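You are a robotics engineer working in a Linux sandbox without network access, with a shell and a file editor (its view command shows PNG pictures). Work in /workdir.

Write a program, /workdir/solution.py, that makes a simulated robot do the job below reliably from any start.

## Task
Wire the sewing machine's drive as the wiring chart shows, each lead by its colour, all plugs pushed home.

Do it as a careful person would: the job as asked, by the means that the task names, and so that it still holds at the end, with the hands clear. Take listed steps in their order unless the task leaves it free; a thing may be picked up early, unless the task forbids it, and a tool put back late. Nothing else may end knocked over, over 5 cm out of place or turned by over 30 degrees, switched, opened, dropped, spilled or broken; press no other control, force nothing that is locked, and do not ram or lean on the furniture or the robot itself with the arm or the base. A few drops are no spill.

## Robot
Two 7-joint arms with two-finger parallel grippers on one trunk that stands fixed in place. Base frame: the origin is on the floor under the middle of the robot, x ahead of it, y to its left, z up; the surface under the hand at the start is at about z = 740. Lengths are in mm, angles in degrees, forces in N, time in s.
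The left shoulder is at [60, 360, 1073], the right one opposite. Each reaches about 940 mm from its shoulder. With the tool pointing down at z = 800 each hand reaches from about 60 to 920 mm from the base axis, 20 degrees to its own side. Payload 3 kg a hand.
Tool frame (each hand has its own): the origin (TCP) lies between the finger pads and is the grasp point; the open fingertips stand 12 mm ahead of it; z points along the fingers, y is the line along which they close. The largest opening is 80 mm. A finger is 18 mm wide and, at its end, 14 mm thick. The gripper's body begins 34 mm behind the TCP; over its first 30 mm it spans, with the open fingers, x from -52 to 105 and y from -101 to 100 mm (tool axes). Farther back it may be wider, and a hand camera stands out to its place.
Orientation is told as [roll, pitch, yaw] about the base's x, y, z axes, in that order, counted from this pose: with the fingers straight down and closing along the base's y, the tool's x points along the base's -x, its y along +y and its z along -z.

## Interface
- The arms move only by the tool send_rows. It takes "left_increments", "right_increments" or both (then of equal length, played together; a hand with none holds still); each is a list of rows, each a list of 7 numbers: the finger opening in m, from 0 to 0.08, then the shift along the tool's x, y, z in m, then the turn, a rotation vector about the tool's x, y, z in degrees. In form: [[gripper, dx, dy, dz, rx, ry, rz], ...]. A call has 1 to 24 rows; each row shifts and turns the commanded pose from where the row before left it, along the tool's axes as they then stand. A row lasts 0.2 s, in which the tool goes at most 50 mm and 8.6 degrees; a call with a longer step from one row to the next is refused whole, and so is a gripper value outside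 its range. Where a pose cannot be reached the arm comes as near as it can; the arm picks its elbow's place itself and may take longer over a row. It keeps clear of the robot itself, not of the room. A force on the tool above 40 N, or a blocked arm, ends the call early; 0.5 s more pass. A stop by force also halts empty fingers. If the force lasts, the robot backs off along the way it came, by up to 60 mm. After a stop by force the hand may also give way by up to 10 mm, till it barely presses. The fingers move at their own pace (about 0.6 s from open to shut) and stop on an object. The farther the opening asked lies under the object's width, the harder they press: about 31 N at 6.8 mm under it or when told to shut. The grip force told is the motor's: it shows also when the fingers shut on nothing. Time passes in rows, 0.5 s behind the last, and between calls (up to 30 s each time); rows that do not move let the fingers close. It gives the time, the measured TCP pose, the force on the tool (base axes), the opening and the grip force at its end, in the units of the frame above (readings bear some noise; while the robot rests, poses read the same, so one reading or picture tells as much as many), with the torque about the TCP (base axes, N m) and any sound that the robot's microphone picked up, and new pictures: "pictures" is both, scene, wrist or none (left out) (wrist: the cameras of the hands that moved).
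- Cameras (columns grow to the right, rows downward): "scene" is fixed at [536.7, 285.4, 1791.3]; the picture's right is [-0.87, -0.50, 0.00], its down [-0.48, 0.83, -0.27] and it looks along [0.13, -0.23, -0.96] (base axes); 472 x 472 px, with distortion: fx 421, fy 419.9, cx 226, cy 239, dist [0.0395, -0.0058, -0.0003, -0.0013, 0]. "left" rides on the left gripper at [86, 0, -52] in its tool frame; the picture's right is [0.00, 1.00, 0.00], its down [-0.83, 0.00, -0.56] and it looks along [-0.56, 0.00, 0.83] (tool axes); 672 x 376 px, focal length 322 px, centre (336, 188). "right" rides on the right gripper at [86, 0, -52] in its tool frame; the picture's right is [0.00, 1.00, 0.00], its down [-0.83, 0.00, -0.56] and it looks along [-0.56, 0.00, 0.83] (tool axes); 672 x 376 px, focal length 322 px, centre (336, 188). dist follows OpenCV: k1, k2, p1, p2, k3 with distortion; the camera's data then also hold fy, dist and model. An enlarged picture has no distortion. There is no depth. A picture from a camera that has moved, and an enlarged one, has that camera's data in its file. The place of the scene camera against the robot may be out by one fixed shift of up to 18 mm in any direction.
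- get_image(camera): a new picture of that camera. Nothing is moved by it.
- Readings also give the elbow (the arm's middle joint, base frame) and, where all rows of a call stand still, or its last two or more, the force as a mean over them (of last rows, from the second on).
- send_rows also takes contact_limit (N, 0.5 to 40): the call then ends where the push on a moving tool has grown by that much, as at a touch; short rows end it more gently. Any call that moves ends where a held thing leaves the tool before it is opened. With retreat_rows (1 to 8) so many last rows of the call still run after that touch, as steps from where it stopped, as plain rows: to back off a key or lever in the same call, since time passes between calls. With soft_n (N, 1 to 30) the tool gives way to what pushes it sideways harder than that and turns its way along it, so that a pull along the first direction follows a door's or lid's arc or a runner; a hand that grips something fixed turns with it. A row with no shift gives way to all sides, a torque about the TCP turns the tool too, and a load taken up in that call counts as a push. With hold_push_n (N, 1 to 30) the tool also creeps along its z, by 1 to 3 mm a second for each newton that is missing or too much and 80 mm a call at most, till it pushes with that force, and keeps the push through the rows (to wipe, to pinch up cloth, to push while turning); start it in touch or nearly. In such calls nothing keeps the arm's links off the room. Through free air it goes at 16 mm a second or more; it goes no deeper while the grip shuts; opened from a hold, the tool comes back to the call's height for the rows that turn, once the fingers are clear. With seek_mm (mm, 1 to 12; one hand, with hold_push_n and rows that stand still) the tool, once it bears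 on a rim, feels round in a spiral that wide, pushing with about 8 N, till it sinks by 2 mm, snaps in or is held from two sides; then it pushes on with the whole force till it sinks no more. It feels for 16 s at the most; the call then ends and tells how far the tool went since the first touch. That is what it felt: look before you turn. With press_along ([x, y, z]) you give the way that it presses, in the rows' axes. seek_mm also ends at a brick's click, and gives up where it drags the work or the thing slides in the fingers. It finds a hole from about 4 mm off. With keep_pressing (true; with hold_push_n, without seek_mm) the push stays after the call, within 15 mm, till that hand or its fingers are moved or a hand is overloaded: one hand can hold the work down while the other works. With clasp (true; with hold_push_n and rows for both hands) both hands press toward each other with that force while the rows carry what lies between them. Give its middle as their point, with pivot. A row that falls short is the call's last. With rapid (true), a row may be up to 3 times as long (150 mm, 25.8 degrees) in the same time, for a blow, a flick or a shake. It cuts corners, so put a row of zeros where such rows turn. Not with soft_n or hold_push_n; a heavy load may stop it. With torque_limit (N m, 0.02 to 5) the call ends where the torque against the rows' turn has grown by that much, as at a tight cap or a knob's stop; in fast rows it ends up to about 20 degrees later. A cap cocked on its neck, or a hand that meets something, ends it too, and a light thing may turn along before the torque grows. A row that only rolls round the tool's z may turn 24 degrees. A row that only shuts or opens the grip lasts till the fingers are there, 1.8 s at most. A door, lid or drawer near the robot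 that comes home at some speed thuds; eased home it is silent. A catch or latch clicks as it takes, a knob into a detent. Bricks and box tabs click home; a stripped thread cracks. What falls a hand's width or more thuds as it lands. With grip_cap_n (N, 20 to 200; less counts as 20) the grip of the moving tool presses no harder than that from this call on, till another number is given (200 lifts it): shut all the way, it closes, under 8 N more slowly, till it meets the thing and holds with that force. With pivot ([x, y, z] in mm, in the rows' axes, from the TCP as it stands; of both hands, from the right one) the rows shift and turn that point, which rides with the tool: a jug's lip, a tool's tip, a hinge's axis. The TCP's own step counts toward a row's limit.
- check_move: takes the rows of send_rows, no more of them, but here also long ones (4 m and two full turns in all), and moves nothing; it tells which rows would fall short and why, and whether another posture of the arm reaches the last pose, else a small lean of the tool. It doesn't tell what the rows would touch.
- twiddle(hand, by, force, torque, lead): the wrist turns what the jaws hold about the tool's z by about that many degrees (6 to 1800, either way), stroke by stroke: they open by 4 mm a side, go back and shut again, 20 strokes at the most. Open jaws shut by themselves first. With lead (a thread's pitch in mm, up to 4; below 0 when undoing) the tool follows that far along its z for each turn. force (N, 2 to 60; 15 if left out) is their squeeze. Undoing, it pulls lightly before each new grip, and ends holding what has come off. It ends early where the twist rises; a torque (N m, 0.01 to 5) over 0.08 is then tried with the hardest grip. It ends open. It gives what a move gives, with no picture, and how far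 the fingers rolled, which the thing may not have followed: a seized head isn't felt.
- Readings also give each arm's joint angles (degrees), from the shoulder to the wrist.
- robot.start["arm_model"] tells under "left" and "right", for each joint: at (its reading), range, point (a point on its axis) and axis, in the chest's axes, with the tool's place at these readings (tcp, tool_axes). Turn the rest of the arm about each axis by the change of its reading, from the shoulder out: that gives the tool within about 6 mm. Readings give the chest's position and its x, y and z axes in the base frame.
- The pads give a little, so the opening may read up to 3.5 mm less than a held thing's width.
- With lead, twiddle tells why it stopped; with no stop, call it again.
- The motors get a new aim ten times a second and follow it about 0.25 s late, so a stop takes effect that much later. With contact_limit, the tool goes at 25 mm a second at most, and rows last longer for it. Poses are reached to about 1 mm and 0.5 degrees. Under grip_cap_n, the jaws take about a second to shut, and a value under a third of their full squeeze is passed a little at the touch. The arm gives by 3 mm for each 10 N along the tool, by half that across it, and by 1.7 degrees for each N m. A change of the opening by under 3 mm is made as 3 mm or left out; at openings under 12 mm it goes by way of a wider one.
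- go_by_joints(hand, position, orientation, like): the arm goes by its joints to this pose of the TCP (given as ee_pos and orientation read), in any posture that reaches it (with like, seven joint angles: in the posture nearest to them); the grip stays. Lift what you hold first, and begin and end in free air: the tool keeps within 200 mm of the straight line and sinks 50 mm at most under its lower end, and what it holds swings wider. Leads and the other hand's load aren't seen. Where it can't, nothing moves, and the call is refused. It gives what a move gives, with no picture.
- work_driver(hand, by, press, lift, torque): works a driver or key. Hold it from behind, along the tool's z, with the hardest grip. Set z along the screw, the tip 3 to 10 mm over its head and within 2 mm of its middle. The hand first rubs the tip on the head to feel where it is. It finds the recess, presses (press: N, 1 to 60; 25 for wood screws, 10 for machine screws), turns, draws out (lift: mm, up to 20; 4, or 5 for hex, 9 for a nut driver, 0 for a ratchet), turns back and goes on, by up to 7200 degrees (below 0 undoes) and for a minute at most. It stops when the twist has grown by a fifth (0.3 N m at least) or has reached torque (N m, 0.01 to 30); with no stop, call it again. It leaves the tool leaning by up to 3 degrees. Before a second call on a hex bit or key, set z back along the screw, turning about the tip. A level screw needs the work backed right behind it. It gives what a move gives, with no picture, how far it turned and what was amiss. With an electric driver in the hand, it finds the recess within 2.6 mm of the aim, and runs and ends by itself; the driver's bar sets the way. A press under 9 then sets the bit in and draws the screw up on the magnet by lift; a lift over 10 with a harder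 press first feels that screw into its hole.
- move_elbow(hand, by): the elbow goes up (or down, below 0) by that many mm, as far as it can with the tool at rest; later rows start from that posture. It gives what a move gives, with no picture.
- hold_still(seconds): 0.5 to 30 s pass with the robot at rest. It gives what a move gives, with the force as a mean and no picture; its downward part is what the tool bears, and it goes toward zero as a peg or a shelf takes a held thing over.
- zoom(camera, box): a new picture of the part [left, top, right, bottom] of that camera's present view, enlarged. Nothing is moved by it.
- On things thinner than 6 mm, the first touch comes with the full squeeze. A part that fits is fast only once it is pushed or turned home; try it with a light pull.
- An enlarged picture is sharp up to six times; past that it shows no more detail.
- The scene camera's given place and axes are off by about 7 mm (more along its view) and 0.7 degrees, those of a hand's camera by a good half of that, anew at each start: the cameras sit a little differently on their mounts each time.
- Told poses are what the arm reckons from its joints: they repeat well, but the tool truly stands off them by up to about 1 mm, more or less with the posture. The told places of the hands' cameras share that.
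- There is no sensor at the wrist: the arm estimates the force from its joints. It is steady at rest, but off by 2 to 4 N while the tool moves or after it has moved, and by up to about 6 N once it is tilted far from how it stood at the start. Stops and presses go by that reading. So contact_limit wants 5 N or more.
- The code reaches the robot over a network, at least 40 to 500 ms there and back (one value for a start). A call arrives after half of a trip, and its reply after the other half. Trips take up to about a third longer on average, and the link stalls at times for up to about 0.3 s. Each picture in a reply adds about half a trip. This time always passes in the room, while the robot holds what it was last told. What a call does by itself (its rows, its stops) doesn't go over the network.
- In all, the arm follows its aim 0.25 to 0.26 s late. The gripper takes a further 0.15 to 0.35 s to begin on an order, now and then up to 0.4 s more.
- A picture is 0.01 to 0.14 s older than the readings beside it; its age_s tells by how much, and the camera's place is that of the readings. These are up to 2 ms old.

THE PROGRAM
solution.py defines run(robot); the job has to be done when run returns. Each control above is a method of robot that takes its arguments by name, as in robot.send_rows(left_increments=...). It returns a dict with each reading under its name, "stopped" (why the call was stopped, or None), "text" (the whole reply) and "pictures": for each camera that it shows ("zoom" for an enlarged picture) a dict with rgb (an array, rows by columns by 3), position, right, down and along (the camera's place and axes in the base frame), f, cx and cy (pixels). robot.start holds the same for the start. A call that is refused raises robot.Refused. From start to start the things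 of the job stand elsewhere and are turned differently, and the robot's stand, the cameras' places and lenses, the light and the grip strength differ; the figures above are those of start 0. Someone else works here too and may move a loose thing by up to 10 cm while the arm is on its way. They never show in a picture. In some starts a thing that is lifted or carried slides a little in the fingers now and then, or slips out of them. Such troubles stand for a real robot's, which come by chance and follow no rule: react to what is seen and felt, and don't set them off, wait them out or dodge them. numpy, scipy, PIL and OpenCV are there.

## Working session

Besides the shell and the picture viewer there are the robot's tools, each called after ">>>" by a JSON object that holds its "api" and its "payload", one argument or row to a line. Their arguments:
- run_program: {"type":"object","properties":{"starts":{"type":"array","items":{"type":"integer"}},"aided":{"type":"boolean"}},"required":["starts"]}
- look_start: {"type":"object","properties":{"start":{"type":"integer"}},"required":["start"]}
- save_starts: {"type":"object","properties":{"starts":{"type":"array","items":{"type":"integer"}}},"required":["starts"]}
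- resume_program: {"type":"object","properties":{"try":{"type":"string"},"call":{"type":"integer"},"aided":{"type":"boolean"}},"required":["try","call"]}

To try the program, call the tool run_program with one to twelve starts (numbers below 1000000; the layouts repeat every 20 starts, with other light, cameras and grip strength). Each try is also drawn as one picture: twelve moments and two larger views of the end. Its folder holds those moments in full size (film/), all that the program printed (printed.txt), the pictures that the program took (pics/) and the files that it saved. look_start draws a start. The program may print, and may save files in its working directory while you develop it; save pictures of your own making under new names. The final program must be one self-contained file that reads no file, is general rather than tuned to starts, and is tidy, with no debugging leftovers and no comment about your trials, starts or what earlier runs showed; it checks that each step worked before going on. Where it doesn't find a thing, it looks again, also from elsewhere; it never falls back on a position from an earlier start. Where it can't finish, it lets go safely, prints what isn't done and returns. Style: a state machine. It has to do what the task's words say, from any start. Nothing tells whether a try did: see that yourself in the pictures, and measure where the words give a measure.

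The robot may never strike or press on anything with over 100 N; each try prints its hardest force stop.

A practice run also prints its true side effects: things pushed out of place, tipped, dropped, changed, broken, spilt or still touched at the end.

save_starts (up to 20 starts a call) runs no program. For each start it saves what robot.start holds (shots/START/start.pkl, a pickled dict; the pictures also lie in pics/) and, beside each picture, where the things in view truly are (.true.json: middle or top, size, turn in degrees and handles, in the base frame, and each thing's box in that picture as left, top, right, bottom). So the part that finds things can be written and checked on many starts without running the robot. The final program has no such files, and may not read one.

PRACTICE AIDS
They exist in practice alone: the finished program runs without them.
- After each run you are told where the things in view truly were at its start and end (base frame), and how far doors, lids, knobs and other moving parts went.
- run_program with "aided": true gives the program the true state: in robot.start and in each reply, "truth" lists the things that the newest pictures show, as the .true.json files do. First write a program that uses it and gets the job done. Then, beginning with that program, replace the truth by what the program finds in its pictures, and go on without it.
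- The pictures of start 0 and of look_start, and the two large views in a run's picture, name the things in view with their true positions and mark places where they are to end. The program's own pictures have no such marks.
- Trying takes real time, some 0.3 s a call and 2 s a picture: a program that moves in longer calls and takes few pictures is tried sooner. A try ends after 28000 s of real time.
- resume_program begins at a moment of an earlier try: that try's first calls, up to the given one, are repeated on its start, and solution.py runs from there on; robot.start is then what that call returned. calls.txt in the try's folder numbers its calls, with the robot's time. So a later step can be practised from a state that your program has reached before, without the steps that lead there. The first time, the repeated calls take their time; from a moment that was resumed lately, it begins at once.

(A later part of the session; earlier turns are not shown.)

```bash
cd /workdir; cat src/p5_plan.py src/p6_job.py; cat dev/dbg.py
```

```text
LEAN = 30.0
HOLD_BACK = 9.0
CORD_REACH = 400.0


def grasp_height(lean):
    """The TCP's height at which the fingertips just clear the table."""
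    return TABLE + 1.2 + 12 * np.cos(np.radians(lean)) + 9 * np.sin(np.radians(lean))


def moved(poses, ahead, aside=0.0):
    """Poses (x, y, yaw) shifted along and across their own headings."""
    x, y, yaw = poses.T
    cos, sin = np.cos(np.radians(yaw)), np.sin(np.radians(yaw))
    return np.column_stack([x + ahead * cos - aside * sin, y + ahead * sin + aside * cos, yaw])


@dataclass
class Grasp:
    """A way to take a plug. A 'true' hold suits its socket; a hold on its 'body' or 'cord' serves to move it."""
    plug: Plug
    hold: str
    x: float
    y: float
    yaw: float
    lean: float
    opening: float
    skew: float
    cost: float

    def pose(self):
        return np.array([self.x, self.y, grasp_height(self.lean)]), tool_axes(self.yaw, self.lean)


class Bench:
    """The table in front of the row of units, and the plugs that stand out of their sockets."""

    def __init__(self, middle):
        self.face, self.middle = middle[0], middle[1]
        self.area = np.array([[self.face - 288, self.middle - 428], [self.face - 8, self.middle + 445]])
        self.seated = {}
        self.failed = []

    def obstacles(self):
        """Boxes round the table, the units, the wall, the things to the left and the seated plugs."""
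        return [TABLE_BOX,
                (np.array([self.face, -1e4, 0]), np.array([1e4, 1e4, TABLE + 180])),
                (np.array([self.face + 190, -1e4, 0]), np.array([1e4, 1e4, 1e4])),
                (np.array([self.face - 300, self.middle + 475, 0]), np.array([1e4, 1e4, TABLE + 240])),
                *[(socket - [45, 9, 100], socket + [0, 9, 8]) for socket in self.seated.values()]]

    def room(self, poses, lean, opening):
        """How far the hand stays from the obstacles when it is down at poses (x, y, yaw)."""
        axes = Rot.from_euler('yz', np.column_stack([-lean, poses[:, 2]]), degrees=True).as_matrix() @ FINGERS_DOWN
        outlines = hand_outline(0) + opening[:, None, None] * (hand_outline(1) - hand_outline(0))
        points = np.column_stack([poses[:, :2], grasp_height(lean)])[:, None] + outlines @ axes.transpose(0, 2, 1)
        return clearance(points.astype(np.float32), self.obstacles()[1:]).min(1)


class Clutter:
    """What lies round one plug, as maps of the table with one cell for a millimetre."""

    def __init__(self, bench, view, maps, plugs, plug):
        self.bench, self.plug, self.corner = bench, plug, plug.middle[:2] - 300
        cells = table_grid(self.corner, self.corner + 600, 1.0, TABLE + 3)
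        self.own = plug.distance(cells)
        self.others = np.full_like(self.own, 100)
        for other in plugs:
            if other is not plug:
                self.others = np.minimum(self.others, other.distance(cells))
        self.own_colour = np.nan_to_num(view.sample(maps[plug.colour], cells))
        lying = np.nan_to_num(view.sample(np.max([maps[colour] for colour in CHART], 0), cells))
        hidden = np.zeros(view.rgb.shape[:2], np.float32)
        for each in plugs:
            cv2.fillPoly(hidden, [np.round(view.project(each.placed(each.contour(view)))).astype(np.int32)], 1)
        hidden = np.nan_to_num(view.sample(cv2.dilate(hidden, np.ones((7, 7))), cells))
        self.cords = (ramp(lying, 0.5, 0.9) * (1 - hidden) * (np.minimum(self.own, self.others) > 3)).astype(np.float32)

    def under(self, chart, poses, ahead, aside):
        """A map's values at points given ahead of and aside from poses (x, y, yaw); each has one row for a pose."""
        cos, sin = np.cos(np.radians(poses[:, 2:3])), np.sin(np.radians(poses[:, 2:3]))
        cells = np.dstack([poses[:, 1:2] + ahead * sin + aside * cos, poses[:, 0:1] + ahead * cos - aside * sin])
        return np.nan_to_num(sample(chart, cells - self.corner[::-1]))

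    def finger_room(self, chart, poses, opening):
        """The least value of a map of distances under the open fingers."""
        ahead, out, side = grid(np.linspace(-10, 12, 9), [0, 4, 9, 14.5], [-1, 1]).T
        return self.under(chart, poses, ahead, side * (opening[:, None] / 2 + out)).min(1)

    def hindrance(self, poses, lean, opening, cost):
        """Adds the cost of bringing the hand down at poses (x, y, yaw); infinite where it would meet a hard thing."""
        finger_room = self.finger_room(self.others, poses, opening)
        ahead, out, side = grid(np.linspace(-10, 12, 7), np.linspace(0, 0.5, 5), [-1, 1]).T
        between = self.under(self.others, poses, ahead, side * opening[:, None] * out).min(1)
        ahead, out, side = grid(np.linspace(-6, 8, 6), np.linspace(0, 1, 11), [-1, 1]).T
        cords = self.under(self.cords, poses, ahead, side * (6 + out * (opening[:, None] / 2 + 10))).mean(1)
        ahead, aside = grid(np.linspace(-125, -97, 6), np.linspace(-23, 23, 9)).T
        camera_room = np.where(lean > 26, self.under(self.others, poses, ahead, aside).min(1), 100)
        cost = cost + 25 * cords + 3 * ramp(finger_room, 4, 0.5) ** 2 + 1.5 * ramp(camera_room, 8, 1)
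        cost[(finger_room < 0.7) | (between < 0.5) | (camera_room < 1)] = np.inf
        for grasp in self.bench.failed:
            near = np.hypot(poses[:, 0] - grasp.x, poses[:, 1] - grasp.y) < 10
            cost += 5 * (near & (np.abs(wrap(poses[:, 2] - grasp.yaw)) < 20))
        left = cost < np.inf
        if left.any():
            room = self.bench.room(poses[left], lean[left], opening[left])
            cost[left] += np.where(room > 3, 2 * ramp(room, 10, 3), np.inf)
        return cost

    def ranked(self, hold, held, options, cost, own):
        """The grasps at held poses with options (ahead, aside, skew, lean, opening), the best first."""
        ahead, aside, skew, lean, opening = options.T
        poses = moved(held + np.outer(skew, Z), ahead, aside)
        own_room = self.finger_room(own, poses, opening)
        cost = np.where(own_room > 0.7, cost + 3 * ramp(own_room, 4, 0.5) ** 2 + opening / 60 + np.abs(aside) / 8, np.inf)
        cost = self.hindrance(poses, lean, opening, cost)
        return [Grasp(self.plug, hold, *poses[index], lean[index], opening[index], skew[index], cost[index])
                for index in np.argsort(cost)[:200] if cost[index] < np.inf]

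    def trace_cord(self):
        """Poses along the plug's cord from its sleeve on, each heading toward the plug."""
        poses = [moved(self.plug.pose[None], SLEEVE_END)[0]]
        bends = np.arange(-40, 41, 5)
        while len(poses) < 20:
            tries = poses[-1] + np.outer(bends, Z)
            scores = self.under(self.own_colour, tries, -np.arange(2.0, 17), np.zeros(15)).mean(1) - np.abs(bends) / 300
            if scores.max() < 0.2:
                break
            poses.append(moved(tries[[np.argmax(scores)]], -8.0)[0])
        return np.array(poses)

    def grasps(self, hold):
        """The ways to take the plug with one kind of hold, the best first."""
        plug = self.plug
        if hold == 'true':
            leans = [LEAN] if plug.colour == 'blue' else [LEAN, 26]
            options = grid([-HOLD_BACK], np.arange(-3, 3.1, 0.5), np.arange(-12, 13, 6), leans, plug.width + np.array([6, 8, 12]))
            return self.ranked(hold, plug.pose, options, np.abs(options[:, 2]) / 6 + (LEAN - options[:, 3]) / 2, self.own)
        if hold == 'body':
            options = grid([-8, -4, 0], [-4, 0, 4], np.arange(-180, 180, 7.5), [10, LEAN], np.arange(24, 61, 6))
            cost = 3 + (wrap(2 * options[:, 2]) / 56) ** 2 + np.abs(options[:, 0] + 2) / 8 + (np.abs(options[:, 2]) > 90)
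            return self.ranked(hold, plug.pose, options, cost, self.own)
        cord = self.trace_cord()
        drawn = np.ones(self.own.shape, np.uint8)
        cv2.polylines(drawn, [np.round(cord[:, 1::-1] - self.corner[::-1]).astype(np.int32)], False, 0)
        off_cord = cv2.distanceTransform(drawn, cv2.DIST_L2, 3) - 2.5
        self.cords = self.cords * (off_cord > 2)
        skews = np.arange(-180, 180, 15)
        options = grid(range(len(cord)), [-3], [0], skews[np.abs(wrap(2 * skews)) < 121], [10, LEAN], [18, 26, 36, 48])
        cost = 6 + options[:, 0] / 5 + (wrap(2 * options[:, 3]) / 70) ** 2
        return self.ranked(hold, cord[options[:, 0].astype(int)], options[:, 1:], cost, np.minimum(self.own, off_cord))

    def spots(self, grasp, anchors):
        """Where the hand may lay the held plug down so that a true grasp can follow, the best first."""
        plug, bench = self.plug, self.bench
        poses = grid(np.arange(bench.face - 235, bench.face - 70, 15), plug.y + np.arange(-135, 136, 15), np.arange(-90, 91, 15))
        ahead, aside = grid(np.linspace(-60, 28, 23), [-8, -4, 0, 4, 8]).T
        plug_room = self.under(self.others, poses, ahead, aside).min(1)
        shift, swing = poses[:, :2] - plug.middle[:2], wrap(poses[:, 2] - plug.yaw)
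        cost = 10 * self.under(self.cords, poses, ahead, aside).mean(1) + 4 * ramp(plug_room, 25, 3)
        cost += np.hypot(*shift.T) / 70 + np.abs(shift @ heading(plug.yaw)[:2]) / 50 + np.abs(swing) / 45
        cost += 4 * ramp(np.hypot(*shift.T), 45, 20)
        behind = np.hypot(grasp.x - plug.x, grasp.y - plug.y)
        hands = moved(poses, -behind * (grasp.hold == 'cord')) + grasp.skew * Z
        inside = np.all((hands[:, :2] > bench.area[0] + [15, 60]) & (hands[:, :2] < bench.area[1] - [0, 100]), 1)
        for anchor in anchors:
            inside &= np.hypot(*(poses[:, :2] - anchor[:2]).T) < CORD_REACH
        cost[(plug_room < 3) | ~inside] = np.inf
        each = np.ones(len(poses))
        cost = self.hindrance(hands, grasp.lean * each, grasp.opening * each, cost)
        cost = self.hindrance(moved(poses, -HOLD_BACK), LEAN * each, (plug.width + 10) * each, cost)
        sprung = moved(poses - np.outer(np.clip(swing, -35, 35), Z), 5.0)
        cost += 4 * ramp(bench.room(sprung, LEAN * each, 30 * each), 20, 0)
        return [replace(grasp, x=hands[index, 0], y=hands[index, 1], yaw=hands[index, 2], cost=cost[index])
                for index in np.argsort(cost)[:40] if cost[index] < np.inf]


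HOVER = 60.0
# Places of the camera before the units' faces, out from the control unit's middle and over the table, with the lean.
OUTLOOKS = [(200, 150, 370, -21), (150, 30, 280, -12), (150, 290, 280, -12), (290, 150, 300, 0)]
# Offsets across a socket at which its hole is felt for.
FEELS = [np.zeros(3)] + [reach * (math.sin(angle) * Y + math.cos(angle) * Z)
                         for reach, count in ((2.4, 6), (4.5, 10)) for angle in np.arange(count) * 2 * math.pi / count]


class Job:
    """The state machine. Each state is a method that does one step, checks it and returns the next state."""

    def __init__(self, robot):
        self.robot = robot
        self.hand, self.other = Hand(robot, 'right'), Hand(robot, 'left')
        self.bench = None
        self.sockets = {}
        self.checked, self.stuck = set(), set()
        self.troubles = self.misses = 0
        self.moves = Counter()
        self.overview = self.maps = self.plugs = None
        self.clutter = self.grasp = self.socket = self.home = None

    def run(self):
        state = self.change_hands
        while state is not None:
            try:
                state = state()
            except (Trouble, self.robot.Refused) as trouble:
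                print(f'{state.__name__}: {trouble}')
                self.troubles += 1
                state = self.recover if self.troubles < 15 else None

    def vacant(self, colour):
        """The sockets that a lead has still to go into, the other unit's first."""
        return [name for name in CHART[colour][:0:-1] if not self.bench or name not in self.bench.seated]

    def to_wire(self, hand):
        return [colour for colour, (_, _, unit) in CHART.items() if unit in UNIT_SOCKETS[hand.side] and self.vacant(colour)]

    def change_hands(self):
        """Gives the turn to the other hand if it has work, so that both sides are cleared from the units outward."""
        hands = [self.other, self.hand]
        busy = [hand for hand in hands if self.to_wire(hand) and hand not in self.stuck]
        busy = busy or [hand for hand in hands[::-1] if hand not in self.checked]
        if not busy or busy[0] is self.other:
            self.hand.park()
            self.hand, self.other = hands
        self.misses = 0
        if not busy:
            return None
        if self.hand not in self.sockets:
            return self.survey
        return self.look if self.to_wire(self.hand) and self.hand not in self.stuck else self.check

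    def survey(self):
        """Finds the sockets on this hand's side, and how its camera sits."""
        hand = self.hand
        hand.aim_camera(np.array([330.0, 60.0 * hand.side, TABLE + 200]), 0, 25)
        wide = hand.look()
        shift, _ = camera_shift(wide)
        middle, match = find_control_unit(wide.remounted(np.r_[shift, 0, 0, 0]))
        if match < 0.3:
            raise Trouble('the control unit is not seen')
        hand.bench = self.bench or Bench(middle)
        close = []
        for aside in (60, 210, 340):
            hand.aim_camera(middle + [-170, aside * hand.side, 55], 0, 30)
            close.append(hand.look())
        self.sockets[hand], hand.mount = locate_sockets(wide, close, shift, middle, hand.side)
        if self.bench is None:
            self.bench = hand.bench = Bench(np.mean([self.sockets[hand][number] for number in '123456'], 0))
        return self.change_hands if len(self.sockets) < 2 else self.look

    def look(self):
        """Finds the loose plugs from above and chooses one, with the way to take it."""
        hand, bench = self.hand, self.bench
        before, out, height, lean = OUTLOOKS[self.misses]
        hand.aim_camera(np.array([bench.face - before, bench.middle + out * hand.side, TABLE + height]), 0, lean)
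        self.overview = hand.look()
        self.maps = colour_maps(self.overview, bench.area)
        self.plugs = [plug for colour in filter(self.vacant, CHART) for plug in self.loose_plugs(colour)]
        plans = [plan for plug in self.plugs if plug.colour in self.to_wire(hand) for plan in self.plans(plug)]
        if plans:
            _, self.clutter, self.grasp, self.socket = min(plans, key=lambda plan: plan[0])
            self.misses = 0
            return self.approach
        self.misses += 1
        if self.misses < len(OUTLOOKS):
            return self.look
        self.stuck.add(hand)
        return self.change_hands

    def anchors(self, colour):
        """The sockets in which a lead is seated."""
        return [self.bench.seated[name] for name in CHART[colour][1:] if name in self.bench.seated]

    def loose_plugs(self, colour):
        """The plugs of a lead that the overview shows on the table."""
        def is_loose(plug):
            pixel = self.overview.project(plug.middle)
            apart = all(np.linalg.norm(self.overview.project(socket - 20 * X) - pixel) > 18 for socket in self.anchors(colour))
            return apart and plug.placed(20 * X[None])[0, 0] < self.bench.face and plug.match > (0.35 if self.misses else 0.45)

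        return list(filter(is_loose, find_plugs(self.overview, self.maps, self.bench.area, colour)))[:len(self.vacant(colour))]

    def plans(self, plug):
        """Ways to take a plug, each with its rank. Plugs near the units go first, before seated ones overhang them."""
        def crowding(name):
            x, y, _ = self.sockets[self.hand][name]
            return sum(ramp(x - other.x, 120, 60) * ramp(abs(y - other.y), 90, 40) for other in self.plugs if other is not plug)

        clutter = Clutter(self.bench, self.overview, self.maps, self.plugs, plug)
        socket = min(self.vacant(plug.colour), key=crowding)
        rank = 0.14 * min(self.bench.face - plug.x, 150) + 4 * len(self.vacant(plug.colour))
        for hold in ('true', 'body', 'cord'):
            for grasp in clutter.grasps(hold)[::8]:
                if self.hand.ease(*grasp.pose()) < 6:
                    extra = 6 * crowding(socket) if hold == 'true' else 1.5 * self.moves[plug.colour]
                    yield rank + grasp.cost + extra, clutter, grasp, socket
                    if grasp.cost < 7:
                        return
                    break

    def above(self, grasp):
        """A pose over a grasp that keeps well off the units."""
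        point, axes = grasp.pose()
        room = self.bench.face - (point + hand_outline(grasp.opening) @ axes.T)[:, 0].max()
        return point + HOVER * Z - max(0, 20 - room) * X, axes

    def approach(self):
        """Looks from close by whether the chosen plug still lies there, and centres the grasp on it."""
        hand, grasp, plug = self.hand, self.grasp, self.grasp.plug
        self.bench.failed.append(grasp)
        hand.travel(*self.above(grasp))
        hand.grip(grasp.opening)
        if grasp.hold != 'cord':
            view = hand.look()
            closer = fit_plug(view, colour_maps(view, plug.middle[:2] + [[-90], [90]]), plug)
            across = heading(grasp.yaw + 90)
            off = (closer.middle - plug.middle) @ across
            if closer.match < 0.3 or abs(off) > 4:
                raise Trouble(f'the {plug.colour} plug is not where it was seen')
            self.grasp = replace(grasp, x=grasp.x + 0.7 * off * across[0], y=grasp.y + 0.7 * off * across[1])
        return self.take

    def lower(self, grasp):
        """Comes down at a grasp as far as the table lets it, and tells how far above it the hand stopped."""
        point, axes = grasp.pose()
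        self.hand.feel(point + 45 * Z, axes)
        self.hand.line(point, axes, step=4, contact_limit=9)
        return np.linalg.norm(self.hand.tcp - point)

    def take(self):
        """Lowers the fingers round the plug and shuts them."""
        hand, grasp, plug = self.hand, self.grasp, self.grasp.plug
        self.checked, self.stuck = set(), set()
        if self.lower(grasp) > 3.5:
            raise Trouble(f'the fingers met something at the {plug.colour} plug')
        hand.grip(0)
        if hand.width < 1.0 or grasp.hold == 'true' and not self.held_squarely():
            raise Trouble(f'the {plug.colour} plug is not held as it should be')
        if grasp.hold != 'true':
            return self.move_aside
        behind = BODY_END + (plug.middle - hand.tcp) @ heading(plug.yaw)
        self.home = self.sockets[hand][self.socket] + [-behind, 0, hand.tcp[2] - plug.middle[2]]
        return self.carry

    def held_squarely(self):
        return abs(self.hand.width - self.grasp.plug.width + 0.9) < 1.4

    def lift(self):
        """Rises from a grasp, and a little away from the units."""
        self.hand.feel(self.hand.aim[0] + 40 * Z)
        self.hand.line(self.above(self.grasp)[0], step=10)

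    def move_aside(self):
        """Takes a roughly held plug to where a true grasp has room."""
        hand, grasp, plug = self.hand, self.grasp, self.grasp.plug
        self.moves[plug.colour] += 1
        if hand.width < plug.width + 2:
            grasp = replace(grasp, skew=180 * round(grasp.skew / 180))
        spots = self.clutter.spots(grasp, self.anchors(plug.colour)) + [replace(grasp, x=max(grasp.x - 80, self.bench.face - 250))]
        spot = next((spot for spot in spots if hand.ease(*spot.pose()) < 6), grasp)
        if grasp.hold == 'cord':
            hand.line(hand.aim[0] + [min(0, max(-60, spot.x - grasp.x)), 0, 20], step=5, contact_limit=9)
            hand.shift(30 * Z, step=10)
        else:
            self.lift()
        self.grasp = spot
        return self.put_down

    def put_down(self):
        """Lays the held plug on the table and lets it go."""
        hand = self.hand
        hand.travel(*self.above(self.grasp), slack=35)
        self.lower(self.grasp)
        hand.grip(min(80, hand.width + 9))
        self.lift()
        return self.look

    def carry(self):
        """Brings the plug in front of its socket."""
        hand, plug = self.hand, self.grasp.plug
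        before, axes = self.home - (TIP_LENGTHS[plug.kind] + 5) * X, tool_axes(0, self.grasp.lean)
        self.lift()
        hand.travel(before + [-20, 0, 40], axes, slack=35)
        hand.line(before + 25 * Z, axes, step=10)
        hand.feel(before, axes)
        if not self.held_squarely():
            raise Trouble(f'the {plug.colour} plug has slipped')
        return self.find_hole

    def find_hole(self):
        """Feels with the tip until it goes in deeper than the unit's face."""
        hand, tip = self.hand, TIP_LENGTHS[self.grasp.plug.kind]
        face = self.home[0] - tip
        for offset in FEELS:
            front = np.r_[face - 3.5, self.home[1:] + offset[1:]]
            hand.line(front, step=4)
            hand.line(front + 11 * X, step=1, contact_limit=6)
            if hand.snapped or hand.tcp[0] > face + 3.2:
                self.home = self.home + offset
                return self.push_home
            face = min(face, hand.tcp[0])
            hand.shift((face - 3.5 - hand.aim[0][0]) * X, step=4)
        hand.shift(-12 * X, step=4)
        hand.shift(40 * Z, step=10)
        return self.put_down

    def push_home(self):
        """Pushes the plug past its catch and lets it go."""
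        hand, plug = self.hand, self.grasp.plug
        snapped = hand.snapped
        hand.line(self.home + 10 * X, step=1.2, contact_limit=12 if snapped else 25)
        snapped |= hand.snapped
        if hand.aim[0][0] > hand.tcp[0] + 2:
            hand.shift((hand.tcp[0] + 1 - hand.aim[0][0]) * X, step=3)
        hand.grip(plug.width + 5)
        self.bench.seated[self.socket] = self.sockets[hand][self.socket]
        self.bench.failed.clear()
        return self.withdraw if snapped else self.push_from_behind

    def push_from_behind(self):
        """Pushes on the back of the plug's body, with the fingers either side of its sleeve."""
        hand, axes = self.hand, tool_axes(0, LEAN)
        home = self.sockets[hand][self.socket] + [-2 * BODY_END - 13.8, 0, 5]
        hand.feel(home - 11 * X, axes)
        hand.grip(8.5)
        hand.line(home + 12 * X, step=1.2, contact_limit=30)
        hand.shift(-14 * X, step=4)
        hand.grip(20)
        return self.withdraw

    def withdraw(self):
        """Takes the open fingers up and away from the seated plug."""
        self.hand.feel(self.hand.aim[0] + [-6, 0, 30])
        self.hand.shift([-25, 0, 30], step=15)
        colour = next(colour for colour in CHART if self.socket in CHART[colour])
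        return self.look if self.vacant(colour) else self.change_hands

    def check(self):
        hand, bench = self.hand, self.bench
        hand.aim_camera(np.array([bench.face - 110, bench.middle + 190 * hand.side, TABLE + 330]), 0, -21)
        hand.look()
        self.checked.add(hand)
        return self.change_hands

    def recover(self):
        """Lets go of whatever is held and rises clear."""
        hand = self.hand
        if hand.opening < 12:
            hand.grip(min(80, hand.width + 9))
        if hand.tcp[2] < TABLE + 75:
            hand.line(np.r_[hand.aim[0][:2] - [3, 0], TABLE + 85], step=5, contact_limit=15)
        return self.look if hand in self.sockets else self.survey


def run(robot):
    Job(robot).run()


import pickle, time, builtins, traceback
np.set_printoptions(precision=1, suppress=True, linewidth=200)
_log = open('log.txt', 'w'); _n = [0]; _T = [0.0]; _job = [None]; _state = ['']; _calls = [0]
def log(*a): builtins.print('%6.1f c%d' % (_T[0], _calls[0]), *a, file=_log, flush=True)
def print(*a): log('PRINT', *a); builtins.print('%d' % _T[0], *a)
def _plug(p): return p and '%s(%.1f %.1f %.0f m%.2f)' % (p.colour, p.x, p.y, p.yaw, p.match)
def _g(g): return g and '%s %s (%.0f %.0f %.0f) sk%.0f ln%.0f op%.0f c%.1f' % (_plug(g.plug), g.hold.upper(), g.x, g.y, g.yaw, g.skew, g.lean, g.opening, g.cost)
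class _Robot:
    def __init__(s, r): s.r = r; s.start = r.start; s.Refused = r.Refused; s.truth = None
    def __getattr__(s, name):
        def call(**kw):
            try: rep = getattr(s.r, name)(**kw)
            except s.Refused as e: _calls[0] += 1; log('   REFUSED', name, e); raise
            _calls[0] += 1
            _T[0] = rep.get('t', _T[0]); s.truth = rep.get('truth')
            h = kw.get('hand') or ('left' if 'left_increments' in kw else 'right')
            if h + '_ee_pos' in rep:
                opt = {k: v for k, v in kw.items() if k in ('contact_limit', 'hold_push_n', 'seek_mm', 'seconds')}
                extra = [l for l in rep['text'].split('\n') if l and not l.startswith(('t:', 'left_', 'right_', 'chest', 'stops so far')) and 'joints allow' not in l]
                extra = [l.split('; the commanded')[0].replace('(the readings are from after the stop)', '').replace(' hand)', ')') for l in extra]
                log('   ', name[:4], h[0], opt or '', rep[h + '_ee_pos'], rep[h + '_orientation'], 'F', rep[h + '_ft_force'], 'w', rep[h + '_grip_width'], rep[h + '_finger_force'], 'J', np.round(rep[h + '_joint angles']).astype(int), '|'.join(extra)[:400])
            return rep
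        return call
def keep(name, view, **extra):
    _n[0] += 1
    j = _job[0]
    d = dict(view.__dict__, truth=j.robot.truth, tcp=j.hand.tcp, tool=j.hand.axes, width=j.hand.width, sockets=j.sockets.get(j.hand), seated=dict(j.bench.seated) if j.bench else {}, socket=j.socket,
             plug=j.grasp and dict(j.grasp.plug.__dict__), hand=j.hand.name, mount=j.hand.mount, **extra)
    pickle.dump(d, open('%03d_%s.pkl' % (_n[0], name), 'wb')); log('    pic %03d_%s' % (_n[0], name))
_look = Hand.look
def _look2(self, *a, **k):
    v = _look(self, *a, **k); keep(_state[0], v); return v
Hand.look = _look2
EXTRA_AFTER = ()
def _wrap(name):
    f = getattr(Job, name)
    def g(self):
        _state[0] = name; log('STATE', name, self.hand.name); t = time.process_time(); c0 = _calls[0]
        r = f(self)
        if name == 'look':
            log('  plugs', *[_plug(p) for p in self.plugs])
            log('  grasp', _g(self.grasp) + ' ' + self.socket if r.__name__ == 'approach' else 'NONE', 'cpu %.1f' % (time.process_time() - t))
        if name == 'move_aside': log('  NOTE spot', _g(self.grasp).split(') ', 1)[1], 'w', self.hand.width)
        if name == 'survey': log('  sockets', self.sockets[self.hand], self.hand.mount)
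        if name == 'find_hole': log('  NOTE hole', r.__name__, 'calls', _calls[0] - c0, self.hand.tcp - self.home, 'snap' * self.hand.snapped)
        if name == 'push_home': log('  NOTE push', r.__name__, self.hand.tcp - self.home)
        if name in EXTRA_AFTER: _state[0] = 'after_' + name; self.hand.look()
        return r
    g.__name__ = name; setattr(Job, name, g)
for _s in ('change_hands survey look approach take move_aside put_down carry find_hole push_home push_from_behind withdraw check recover finish topple reseat').split():
    if hasattr(Job, _s): _wrap(_s)
def run(robot):
    j = _job[0] = Job(_Robot(robot))
    try: j.run()
    except Exception: log(traceback.format_exc()); raise
    builtins.print('END t=%d' % _T[0], 'vacant', [n for c in CHART for n in j.vacant(c)], 'moves', sum(j.moves.values()))
```

```bash
cd /workdir; cat src/p3_sockets.py src/p4_plugs.py; cat dev/lib.py dev/show.py dev/s.sh; ls runs | tr '\n' ' '
```

```text
def beside(image, outlines, gap, count=1):
    """The image's values just inside and just outside a batch of outlines that run clockwise in the picture."""
    along = np.diff(outlines, axis=1)[:, :, None]
    inward = along[..., ::-1] * [-1, 1] / (np.linalg.norm(along, axis=-1, keepdims=True) + 1e-9)
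    on = outlines[:, :-1, None] + along * ((np.arange(count) + 0.5) / count)[:, None]
    return [sample(image, (on + side * gap * inward).reshape(len(outlines), -1, 2)) for side in (1, -1)]


def climb(score, start, steps, rounds=5):
    """The parameters near start with the highest score, by ever finer grids; score takes a batch."""
    best, steps = np.array(start, float), np.array(steps, float)
    around = grid(*[range(-2, 3)] * len(best))
    for _ in range(rounds):
        scores = score(best + around * steps)
        best = best + around[np.argmax(scores)] * steps
        steps *= 0.5
    return best, scores.max()


def log_picture(view, blur=0.7):
    return np.log(cv2.GaussianBlur(view.rgb.astype(np.float32), (0, 0), blur) + 12)


# The outline of a dark finger pad at the full opening, in the axes of a camera that sits as it should.
PAD = np.array([[51, 55.1, 97.4], [51, 40.0, 87.0], [51, 38.8, 84.9], [51, 30.4, 98.7], [40, 30.3, 97.9],
                [40, 33.6, 100.3], [40, 34.6, 98.9], [40, 37.0, 102.9], [40, 41.3, 104.7], [40, 45.8, 101.8]])


def camera_shift(view):
    """How far the camera sits off its told place, in its own axes, from where it sees the open fingers."""
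    grey = log_picture(view).mean(2)

    def score(shifts, gap):
        pads = [view.place + (pad - shifts[:, None]) @ view.axes.T for pad in (PAD * [-1, 1, 1], PAD[::-1])]
        sides = [beside(grey, view.project(pad), gap, 5) for pad in pads]
        return np.mean([np.clip(np.nan_to_num(outer - inner), -0.2, 0.8) for inner, outer in sides], (0, 2))

    shifts = grid(np.arange(-10, 10.1, 1), np.arange(-10, 10.1, 1), np.arange(-16, 16.1, 2))
    return climb(lambda batch: score(batch, 1.0), shifts[np.argmax(score(shifts, 3.0))], [0.5, 0.5, 1.0])


def ring(width, height, square):
    """A closed outline across the x axis: a rectangle or an ellipse."""
    angles = np.radians(np.arange(0, 361, 45))
    across = np.stack([np.cos(angles), np.sin(angles)], 1)
    across = np.round(across) if square else across * 1.05
    return np.column_stack([np.zeros(len(angles)), across * [width / 2, height / 2]])


HOLES = {'flat': ring(13, 9.5, True), 'thick': ring(10.6, 10.6, False), 'thin': ring(6.6, 6.6, False)}
CONTROL_PITCH = 39.0


def hole_score(view, grey, kind, centres):
    """How much darker it is inside a socket's outline than on its rim or outside, all the way round."""
    outlines = view.project(centres[:, None] + HOLES[kind])
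    inner, outer = beside(grey, outlines, 1.6, 2)
    rim = beside(grey, outlines, 0.0, 2)[0]
    contrast = np.clip(np.nan_to_num(np.maximum(rim, outer) - inner), -0.5, 1.2)
    return contrast.mean(1) - contrast.std(1)


def find_control_unit(view):
    """The middle of the control unit's six sockets, and how well they match."""
    grey, steps = log_picture(view).mean(2), 30
    ys = np.arange(-450, 450, CONTROL_PITCH / steps)
    best = (None, -np.inf)
    for x in np.arange(view.place[0] + 120, view.place[0] + 560, 2.0):
        line = np.column_stack([np.full(len(ys), x), ys, np.full(len(ys), TABLE + SOCKET_HEIGHT)])
        scores = {kind: hole_score(view, grey, kind, line) for kind in HOLES}
        match = np.mean([np.roll(scores[SOCKET_KINDS[str(index + 1)]], index * steps) for index in range(6)], 0)
        if match.max() > best[1]:
            best = (line[np.argmax(match)] - 2.5 * CONTROL_PITCH * Y, match.max())
    return best


def sight_holes(view, face):
    """The sockets that a picture shows on the plane of the units' faces: (y, kind, pixel) for each."""
    grey, kinds = log_picture(view).mean(2), list(HOLES)
    reach = 0.93 * np.linalg.norm([face - view.place[0], view.place[2] - TABLE - SOCKET_HEIGHT])
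    centres = grid([face], view.place[1] + np.arange(-reach, reach, 0.7),
                   TABLE + SOCKET_HEIGHT + np.arange(-6, 6.1, 0.75))
    scores = np.array([hole_score(view, grey, kind, centres) for kind in kinds])
    found = []
    while scores.max() > 0.18:
        index, place = np.unravel_index(np.argmax(scores), scores.shape)
        kind, near = kinds[index], centres[place]
        off, _ = climb(lambda batch: hole_score(view, grey, kind, near + batch @ [Y, Z]), [0, 0], [0.3, 0.3], 3)
        if abs(near[1] - view.place[1]) < reach - 8:
            found.append((near[1] + off[0], kind, view.project(near + off @ [Y, Z])))
        scores[:, np.abs(centres[:, 1] - near[1]) < 20] = 0
    return found


def name_sockets(sightings, middle, side):
    """Rough y of the sockets by name: the control unit's by number, the others by their order and shape."""
    ys = {str(number): middle[1] + (3.5 - number) * CONTROL_PITCH for number in range(1, 7)}
    reached = 3 * CONTROL_PITCH
    for name in UNIT_SOCKETS[side]:
        beyond = [side * (y - middle[1]) for y, kind, _ in sightings if kind == SOCKET_KINDS[name]]
        beyond = [distance for distance in beyond if reached + 30 < distance < reached + 135]
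        if not beyond:
            raise Trouble(f'the socket {name} is not seen')
        reached = np.median([distance for distance in beyond if distance < min(beyond) + 15])
        ys[name] = middle[1] + side * reached
    return ys


def locate_sockets(wide, close, shift, middle, side):
    """The sockets' places by name and the camera's mount, fitted together to a wide and some close pictures."""
    mount = np.r_[shift, 0, 0, 0]
    views = [wide] + close
    sightings = [sight_holes(view.remounted(mount), middle[0]) for view in views]
    ys = name_sockets(sum(sightings[1:], []), middle, side)
    seen = [(view, index, pixel) for view, holes in zip(views, sightings) for y, _, pixel in holes
            for index, rough in enumerate(ys.values()) if abs(y - rough) < 12]
    pads = PAD.mean(0) * [0, 1, 1]
    start = np.r_[mount, middle[0], middle[2], list(ys.values())]

    def misfit(x):
        errors = [(x[:3] + Rot.from_rotvec(x[3:6], degrees=True).apply(pads - shift) - pads) * 2, x[3:6], (x - start)[8:] / 100]
        for view, index, pixel in seen:
            socket, true = np.array([x[6], x[8 + index], x[7]]), view.remounted(x[:6])
            errors.append((true.project(socket) - pixel) * ((socket - true.place) @ true.axes[:, 2]) / true.focal)
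        return np.concatenate(errors)

    fit = least_squares(misfit, start, loss='soft_l1', f_scale=0.4)
    if len(seen) < 12 or np.percentile(np.abs(fit.fun), 90) > 1.0:
        raise Trouble('the pictures of the sockets disagree')
    return {name: np.array([fit.x[6], y, fit.x[7]]) for name, y in zip(ys, fit.x[8:])}, fit.x[:6]


# A plug's own axes: the origin in the middle of its body, x toward its metal tip, z up.
BODY_SIZES = {'flat': (17.0, 14.0), 'thick': (18.0, 18.0), 'thin': (13.0, 13.0)}
TIP_LENGTHS = {'flat': 12.0, 'thick': 12.0, 'thin': 9.0}
BODY_END = 14.0
SLEEVE_END = -25.0
HUES = {'red': (1.0, -0.5, -0.5), 'yellow': (0.7, 0.4, -1.0), 'green': (-0.7, 0.8, -0.1), 'blue': (-0.8, -0.15, 1.0)}


@dataclass
class Plug:
    """A plug as it lies on the table, or as it stands out of a socket."""
    colour: str
    x: float
    y: float
    yaw: float
    match: float = 0.0
    seated: bool = False

    @property
    def kind(self):
        return CHART[self.colour][0]

    @property
    def width(self):
        return BODY_SIZES[self.kind][0]

    @property
    def pose(self):
        return np.array([self.x, self.y, self.yaw])

    @property
    def middle(self):
        return np.array([self.x, self.y, TABLE + (SOCKET_HEIGHT if self.seated else BODY_SIZES[self.kind][1] / 2)])

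    def body(self, inset=0.0):
        """Points round both ends of the body, in the plug's axes."""
        width, height = BODY_SIZES[self.kind]
        end = ring(width - 2 * inset, height - 2 * inset, self.kind == 'flat')
        return np.vstack([end + (BODY_END - inset) * X, end - (BODY_END - inset) * X])

    def placed(self, points, poses=None):
        """Points of the plug's axes in the base frame, for its own pose or for a batch of (x, y, yaw)."""
        if poses is None:
            return self.placed(points, self.pose[None])[0]
        origins = np.column_stack([poses[:, :2], np.full(len(poses), self.middle[2])])
        return origins[:, None] + points @ turn(Z, np.radians(poses[:, 2])).transpose(0, 2, 1)

    def distance(self, points):
        """How far points lie outside the plug, seen from above."""
        offset = points[..., :2] - self.middle[:2]
        along, aside = offset @ heading(self.yaw)[:2], np.abs(offset @ heading(self.yaw + 90)[:2])
        half = self.width / 2 - (0 if self.kind == 'flat' else 0.7)
        parts = (-BODY_END, BODY_END, half), (0, BODY_END + TIP_LENGTHS[self.kind], half - 3), (SLEEVE_END, 0, 3.5)
        gaps = [np.maximum(np.maximum(back - along, along - front), aside - side) for back, front, side in parts]
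        return np.min(gaps, 0).astype(np.float32)

    def contour(self, view):
        """The points of the body that make its outline in a picture, clockwise and closed."""
        points = self.body()
        hull = cv2.convexHull(view.project(self.placed(points)).astype(np.float32), returnPoints=False)[:, 0]
        return points[np.r_[hull, hull[0]]]


def ramp(value, low, high):
    return np.clip((value - low) / (high - low), 0, 1)


def table_grid(low, high, step, height):
    xs, ys = np.meshgrid(np.arange(low[0], high[0], step), np.arange(low[1], high[1], step), indexing='ij')
    return np.dstack([xs, ys, np.full_like(xs, height)])


def colour_maps(view, area):
    """For each lead's colour, how much every pixel has of it, judged against the bare table round it."""
    picture = log_picture(view, 0.6)
    bare = view.sample(picture, table_grid(*area, 3.0, TABLE)).reshape(-1, 3)
    picture -= np.nanmedian(bare, 0)
    light = picture.mean(2)
    tint = picture - light[..., None]
    strength = np.linalg.norm(tint, axis=2)
    maps = {'all': picture}
    for colour, hue in HUES.items():
        hue = np.array(hue, np.float32) - np.mean(hue, dtype=np.float32)
        agreement = tint @ hue / np.linalg.norm(hue) / (strength + 1e-6)
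        maps[colour] = ramp(agreement, 0.80, 0.90) * ramp(strength, 0.12, 0.36)
    grey = 1 - ramp(strength, 0.14, 0.28)
    small = cv2.resize(light, None, fx=0.2, fy=0.2, interpolation=cv2.INTER_AREA)
    around = np.maximum(cv2.resize(percentile_filter(small, 72, 21), light.shape[::-1]), -0.25)
    maps['black'] = grey * ramp(around - light, 0.35, 0.70)
    maps['white'] = grey * ramp(light - around, 0.02, 0.18)
    return maps


def along_contour(view, image, plug, poses, gap):
    """An image's values inside and outside a plug's outline for a batch of poses, and each sample's share of it."""
    outlines = view.project(plug.placed(plug.contour(view), poses))
    shares = np.repeat(np.linalg.norm(np.diff(outlines[0], axis=0), axis=1), 4)
    return *beside(image, outlines, gap, 4), shares / shares.sum()


def plug_score(view, maps, plug, poses):
    """How well poses of a plug fit a picture: a body of its colour, and a black sleeve and a cord behind it."""
    def at(name, points):
        return np.nan_to_num(view.sample(maps[name], plug.placed(np.array(points, float), poses))).mean(1)

    own, half = plug.colour, plug.width / 2
    scale = view.focal / np.linalg.norm(plug.middle - view.place)
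    inner, outer, shares = along_contour(view, maps[own], plug, poses, 2.0 * scale)
    if own == 'white':
        inner = np.fmax(inner, along_contour(view, maps[own], plug, poses, 4.5 * scale)[0])
    edge = np.nan_to_num(inner - outer) @ shares
    filled = at(own, grid([-8, -4, 0, 5, 10], [-half / 2, 0, half / 2], [3]))
    sleeve = at('black', [[-21, 0, 0], [-22.5, 0, 0], [-19, 0, 1]])
    cord = np.max([at(own, [[-29, aside, -2], [-32, aside * 1.3, -2]]) for aside in (-2, 0, 2)], 0)
    cord -= at(own, grid([-28, -31], [-8, 8], [0]))
    tip = 1 - at(own if own != 'white' else 'black', grid([21, 24, 27], [0], [1]))
    return edge * (0.15 + 0.35 * filled + 0.25 * sleeve + 0.15 * cord + 0.1 * tip)


def edge_score(view, picture, plug, poses):
    """How sharply the picture changes across a plug's outline."""
    inner, outer, shares = along_contour(view, picture, plug, poses, 0.9)
    return np.tanh(np.linalg.norm(np.nan_to_num(inner - outer), axis=-1) / 0.5) @ shares


def fit_plug(view, maps, plug, steps=(1.5, 1.5, 5.0)):
    """The pose near a guess at which a plug fits best, first by its colours, then by its edges too."""
    pose = plug.pose
    for sharp in (0, 1):
        pose, _ = climb(lambda poses: plug_score(view, maps, plug, poses) + sharp * edge_score(view, maps['all'], plug, poses),
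                        pose, np.array(steps) / (1 + 2 * sharp), 3)
        plug = Plug(plug.colour, pose[0], pose[1], wrap(pose[2]))
    return replace(plug, match=plug_score(view, maps, plug, pose[None])[0])


def find_plugs(view, maps, area, colour):
    """The plugs of one colour that lie on an area of the table, the clearest first."""
    points = table_grid(*area, 1.0, TABLE + 8)
    disc = cv2.getStructuringElement(cv2.MORPH_ELLIPSE, (13, 13)).astype(np.float32)
    solid = cv2.filter2D(np.nan_to_num(view.sample(maps[colour], points)), -1, disc / disc.sum())
    solid += cv2.GaussianBlur(solid, (0, 0), 6) - 1.5 * cv2.blur(solid, (71, 71))
    found = []
    for _ in range(8):
        row, column = np.unravel_index(np.argmax(solid), solid.shape)
        if solid[row, column] < 0.5:
            break
        cv2.circle(solid, (column, row), 14, 0, -1)
        x, y, _ = points[row, column]
        tries = []
        for yaw in range(-180, 180, 20):
            poses = grid(x + np.arange(-6, 7, 2), y + np.arange(-6, 7, 2), [yaw - 5, yaw + 5])
            scores = plug_score(view, maps, Plug(colour, x, y, yaw), poses)
            tries.append(Plug(colour, *poses[np.argmax(scores)], scores.max()))
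        found.append(fit_plug(view, maps, max(tries, key=lambda plug: plug.match)))
    plugs = []
    for plug in sorted(found, key=lambda plug: -plug.match):
        if plug.match > 0.25 and all(np.linalg.norm(plug.middle - other.middle) > 13 for other in plugs):
            plugs.append(plug)
    return plugs


import pickle, glob, json, time, sys, os
for _f in sorted(glob.glob('/workdir/src/p[0-9]*.py')): exec(compile(open(_f).read(), _f, 'exec'))
np.set_printoptions(precision=1, suppress=True, linewidth=200)
def load(f):
    d = pickle.load(open(f, 'rb'))
    v = View(*[d[k] for k in ('rgb', 'place', 'axes', 'focal', 'centre')]); v.extra = d
    return v
def mont(ims, cols, out='/workdir/v/m.png', labels=None):
    h = max(i.shape[0] for i in ims); w = max(i.shape[1] for i in ims)
    W = np.zeros((h * ((len(ims) + cols - 1) // cols), w * cols, 3), np.uint8)
    for k, i in enumerate(ims):
        i = np.nan_to_num(i)
        if i.ndim == 2: i = np.dstack([i] * 3)
        i = np.ascontiguousarray(np.clip(i, 0, 255).astype(np.uint8))
        if labels: cv2.putText(i, str(labels[k]), (3, 14), cv2.FONT_HERSHEY_SIMPLEX, 0.5, (255, 0, 255), 1)
        W[k // cols * h:k // cols * h + i.shape[0], k % cols * w:k % cols * w + i.shape[1]] = i
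    cv2.imwrite(out, W[..., ::-1])
exec(open('/workdir/dev/lib.py').read())
run, pat = sys.argv[1], sys.argv[2]
fs = sorted(f for p in pat.split(',') for f in glob.glob(f'/workdir/runs/{run}/{p}.pkl'))
a = sys.argv[3:] + [None] * 4
if a[0]: fs = eval('fs[%s]' % a[0])
cols = int(a[1] or 3); z = float(a[2] or 0.75); crop = eval(a[3]) if a[3] else (0, 0, 10000, 10000)
mont([cv2.resize(load(f).rgb[crop[1]:crop[3], crop[0]:crop[2]], None, fx=z, fy=z, interpolation=cv2.INTER_AREA if z < 1 else cv2.INTER_CUBIC) for f in fs], cols, labels=[f.split('/')[-2][-2:] + ' ' + os.path.basename(f)[:-4] for f in fs])
#!/bin/bash
grep -E "  grasp|PRINT|REFUSED|passed its limit|Traceback|Error|NOTE|pop|thud|leaves|left the" /workdir/runs/$1/log.txt | grep -v "NOTE hole push_home calls 2" | grep -v "NOTE push withdraw" | sed -E 's/J \[[^]]*\]//; s/ +/ /g; s/ cpu.*//; s/ grasp//' | cut -c1-${2:-170}
002_start1 003_start0 004_start0 005_start0 006_start0 007_start0 008_start0 009_start3 010_start0 010_start1 010_start2 010_start3 011_start0 011_start1 011_start2 011_start3 011_start4 011_start5 011_start6 011_start7 011_start8 011_start9 012_start0 012_start1 012_start2 012_start3 013_start1 013_start3 013_start4 013_start5 013_start6 013_start7 013_start8 013_start9 
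```

```bash
cd /workdir; sed -n '/^class Job/,/^def run/p' runs/012_start0/solution.py | head -260
```

```text
class Job:
    """The state machine. Each state is a method that does one step, checks it and returns the next state."""

    def __init__(self, robot):
        self.robot = robot
        self.sides = [Side(robot, 'left'), Side(robot, 'right')]
        self.turns = list(self.sides)
        self.setbacks = Counter()
        self.side = self.sides[1]
        self.grasp = self.spot = self.socket = self.home = None
        self.plugs, self.overview, self.maps = [], None, None

    @property
    def hand(self):
        return self.side.hand

    def run(self):
        state = self.change_hands
        while state is not None:
            try:
                state = state()
            except (Trouble, self.robot.Refused) as trouble:
                print(f'{state.__name__}: {trouble}')
                self.setbacks[self.hand.name] += 1
                state = self.recover if sum(self.setbacks.values()) < 12 else None

    def change_hands(self):
        self.hand.park()
        if not self.turns:
            return None
        self.side = self.turns.pop(0)
        return self.look if self.side.sockets else self.survey

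    def survey(self):
        """Finds this side's sockets, and how the hand's camera sits."""
        hand = self.hand
        hand.aim_camera(np.array([330.0, 60.0 * hand.side, TABLE + 200]), 0, 25)
        wide = hand.look()
        shift, _ = camera_shift(wide)
        middle, match = find_control_unit(wide.remounted(np.r_[shift, 0, 0, 0]))
        if match < 0.3:
            raise Trouble('the control unit is not seen')
        hand.obstacles = Bench(middle).obstacles
        close = []
        for aside in (60, 210, 340):
            hand.aim_camera(middle + [-170, aside * hand.side, 55], 0, 30)
            close.append(hand.look())
        self.side.sockets, hand.mount = locate_sockets(wide, close, shift, middle, hand.side)
        self.side.bench = Bench(np.mean([self.side.sockets[number] for number in '123456'], 0))
        hand.obstacles = self.side.bench.obstacles
        return self.look

    def look(self):
        """Finds the loose plugs from above and chooses one, with the way to take it."""
        side, bench = self.side, self.side.bench
        if not any(side.vacant(colour) for colour in side.leads):
            return self.check
        self.hand.aim_camera(np.array([bench.face - 200, bench.middle + 150 * self.hand.side, TABLE + 370]), 0, -21)
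        self.overview = self.hand.look()
        self.maps = colour_maps(self.overview, bench.area)
        self.plugs = []
        for colour in CHART:
            found = [plug for plug in find_plugs(self.overview, self.maps, bench.area, colour)
                     if plug.match > SEEN and plug.placed(20 * X[None])[0, 0] < bench.face]
            self.plugs += found[:len(side.vacant(colour)) if colour in side.leads else 2]
        plans = [plan for plug in self.plugs if plug.colour in side.leads for plan in [self.plan(plug)] if plan]
        if not plans:
            raise Trouble('no plug is seen that can be taken')
        _, self.grasp, self.spot = min(plans, key=lambda plan: plan[0])
        return self.approach

    def plan(self, plug):
        """The best way to take a plug: its rank, the grasp, and where to lay the plug if the grasp is rough."""
        bench = self.side.bench
        clutter = Clutter(bench, self.overview, self.maps, self.plugs, plug)
        rank = 3 * len(self.side.vacant(plug.colour)) + 8 * ramp(bench.face - plug.x, 90, 130) + 4 * self.setbacks[plug.colour]
        for grasp in clutter.grasps(True)[:1]:
            if self.hand.ease(*grasp.pose()) < 6:
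                return rank + grasp.cost, grasp, None
        for grasp in clutter.grasps(False)[:60:6]:
            if self.hand.ease(*grasp.pose()) < 6:
                for spot in clutter.spots(grasp):
                    if self.hand.ease(*replace(grasp, plug=spot).pose()) < 6:
                        return rank + 3 + grasp.cost, grasp, spot
        return None

    def above(self, grasp):
        """A pose over a grasp that keeps well off the units."""
        point, axes = grasp.pose()
        room = clearance(point + hand_outline(60) @ axes.T, self.side.bench.obstacles[1:]).min()
        return point + HOVER * Z - max(0, 20 - room) * X, axes

    def approach(self):
        """Looks at the chosen plug from close by, and fits the grasp to what it sees."""
        hand, bench, chosen = self.hand, self.side.bench, self.grasp
        hand.travel(*self.above(chosen))
        hand.grip(chosen.opening)
        view = hand.look()
        maps = colour_maps(view, chosen.plug.middle[:2] + [[-90], [90]])
        plug = fit_plug(view, maps, chosen.plug)
        if plug.match < 0.35:
            raise Trouble(f'the {plug.colour} plug is not where it was')
        plugs = [plug]
        for other in self.plugs:
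            if other is not chosen.plug:
                near = np.linalg.norm(other.middle - plug.middle) < 55
                closer = fit_plug(view, maps, other) if near else other
                plugs.append(closer if closer.match > SEEN else other)
        options = Clutter(bench, self.overview, self.maps, plugs, plug).grasps(chosen.true)
        options = [grasp for grasp in options if abs(wrap(grasp.skew - chosen.skew)) < 25]
        if not options:
            self.setbacks[plug.colour] += 1
            raise Trouble(f'there is no room to take the {plug.colour} plug')
        self.grasp = options[0]
        return self.take

    def take(self):
        """Lowers the fingers round the plug and shuts them."""
        hand, grasp, plug = self.hand, self.grasp, self.grasp.plug
        point, axes = grasp.pose()
        hand.opening = grasp.opening
        hand.line(point + 40 * Z, axes, step=10)
        hand.line(point + 20 * Z, axes, step=10)
        hand.line(point, axes, step=4, contact_limit=8)
        if np.linalg.norm(hand.tcp - point) > 3.5:
            self.setbacks[plug.colour] += 1
            raise Trouble(f'the fingers met something at the {plug.colour} plug')
        hand.grip(0)
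        if not (abs(hand.width - plug.width + 0.9) < 1.3 if grasp.true else hand.width > 1.5):
            self.setbacks[plug.colour] += 1
            raise Trouble(f'the {plug.colour} plug is not held as it should be')
        if not grasp.true:
            return self.lay_down
        self.socket = self.side.vacant(plug.colour)[0]
        behind = BODY_END + (plug.middle - hand.tcp) @ heading(plug.yaw)
        self.home = self.side.sockets[self.socket] + [-behind, 0, hand.tcp[2] - plug.middle[2]]
        return self.carry

    def lay_down(self):
        """Moves a roughly held plug to where a true grasp has room."""
        hand = self.hand
        point, axes = replace(self.grasp, plug=self.spot).pose()
        hand.shift([-6, 0, 22], step=10)
        hand.line(point + 22 * Z, axes, step=12)
        hand.line(point + 1.0 * Z, axes, step=5, contact_limit=6)
        hand.grip(min(80, hand.width + 10))
        hand.shift(HOVER * Z, step=15)
        return self.look

    def carry(self):
        """Brings the plug in front of its socket."""
        hand, plug = self.hand, self.grasp.plug
        tip, axes = TIP_LENGTHS[plug.kind], tool_axes(0, self.grasp.lean)
        hand.shift(HOVER * Z - 15 * X * (self.side.bench.face - plug.x < 130), step=12)
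        hand.travel(self.home + [-tip - 30, 0, 35], axes, slack=35)
        hand.line(self.home + [-tip - 8, 0, 25], axes, step=10)
        hand.line(self.home + [-tip - 4, 0, 0], axes, step=5, contact_limit=10)
        if abs(hand.width - plug.width + 0.9) > 1.5:
            raise Trouble(f'the {plug.colour} plug has slipped')
        return self.insert

    def insert(self):
        hand, plug = self.hand, self.grasp.plug
        hand.press(22, seek_mm=5)
        if not hand.snapped:
            hand.press(30)
        if hand.snapped or hand.tcp[0] > self.home[0] - 2:
            self.side.seated.add(self.socket)
        else:
            self.setbacks[plug.colour] += 1
            hand.shift(-40 * X, step=8)
            hand.shift(-24 * Z, step=5, contact_limit=6)
        hand.grip(plug.width + 7)
        hand.shift([-6, 0, 45], step=10)
        hand.shift([-30, 0, 20], step=15)
        return self.look

    def check(self):
        bench = self.side.bench
        self.hand.aim_camera(np.array([bench.face - 200, bench.middle + 150 * self.hand.side, TABLE + 370]), 0, -21)
        self.hand.look()
        return self.change_hands

    def recover(self):
        hand = self.hand
        if hand.opening < hand.width + 3:
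            hand.grip(min(80, hand.width + 8))
        if hand.tcp[2] < TABLE + 75:
            hand.shift([-5, 0, HOVER], step=15)
        return self.look if self.side.sockets else self.survey


def run(robot):
```

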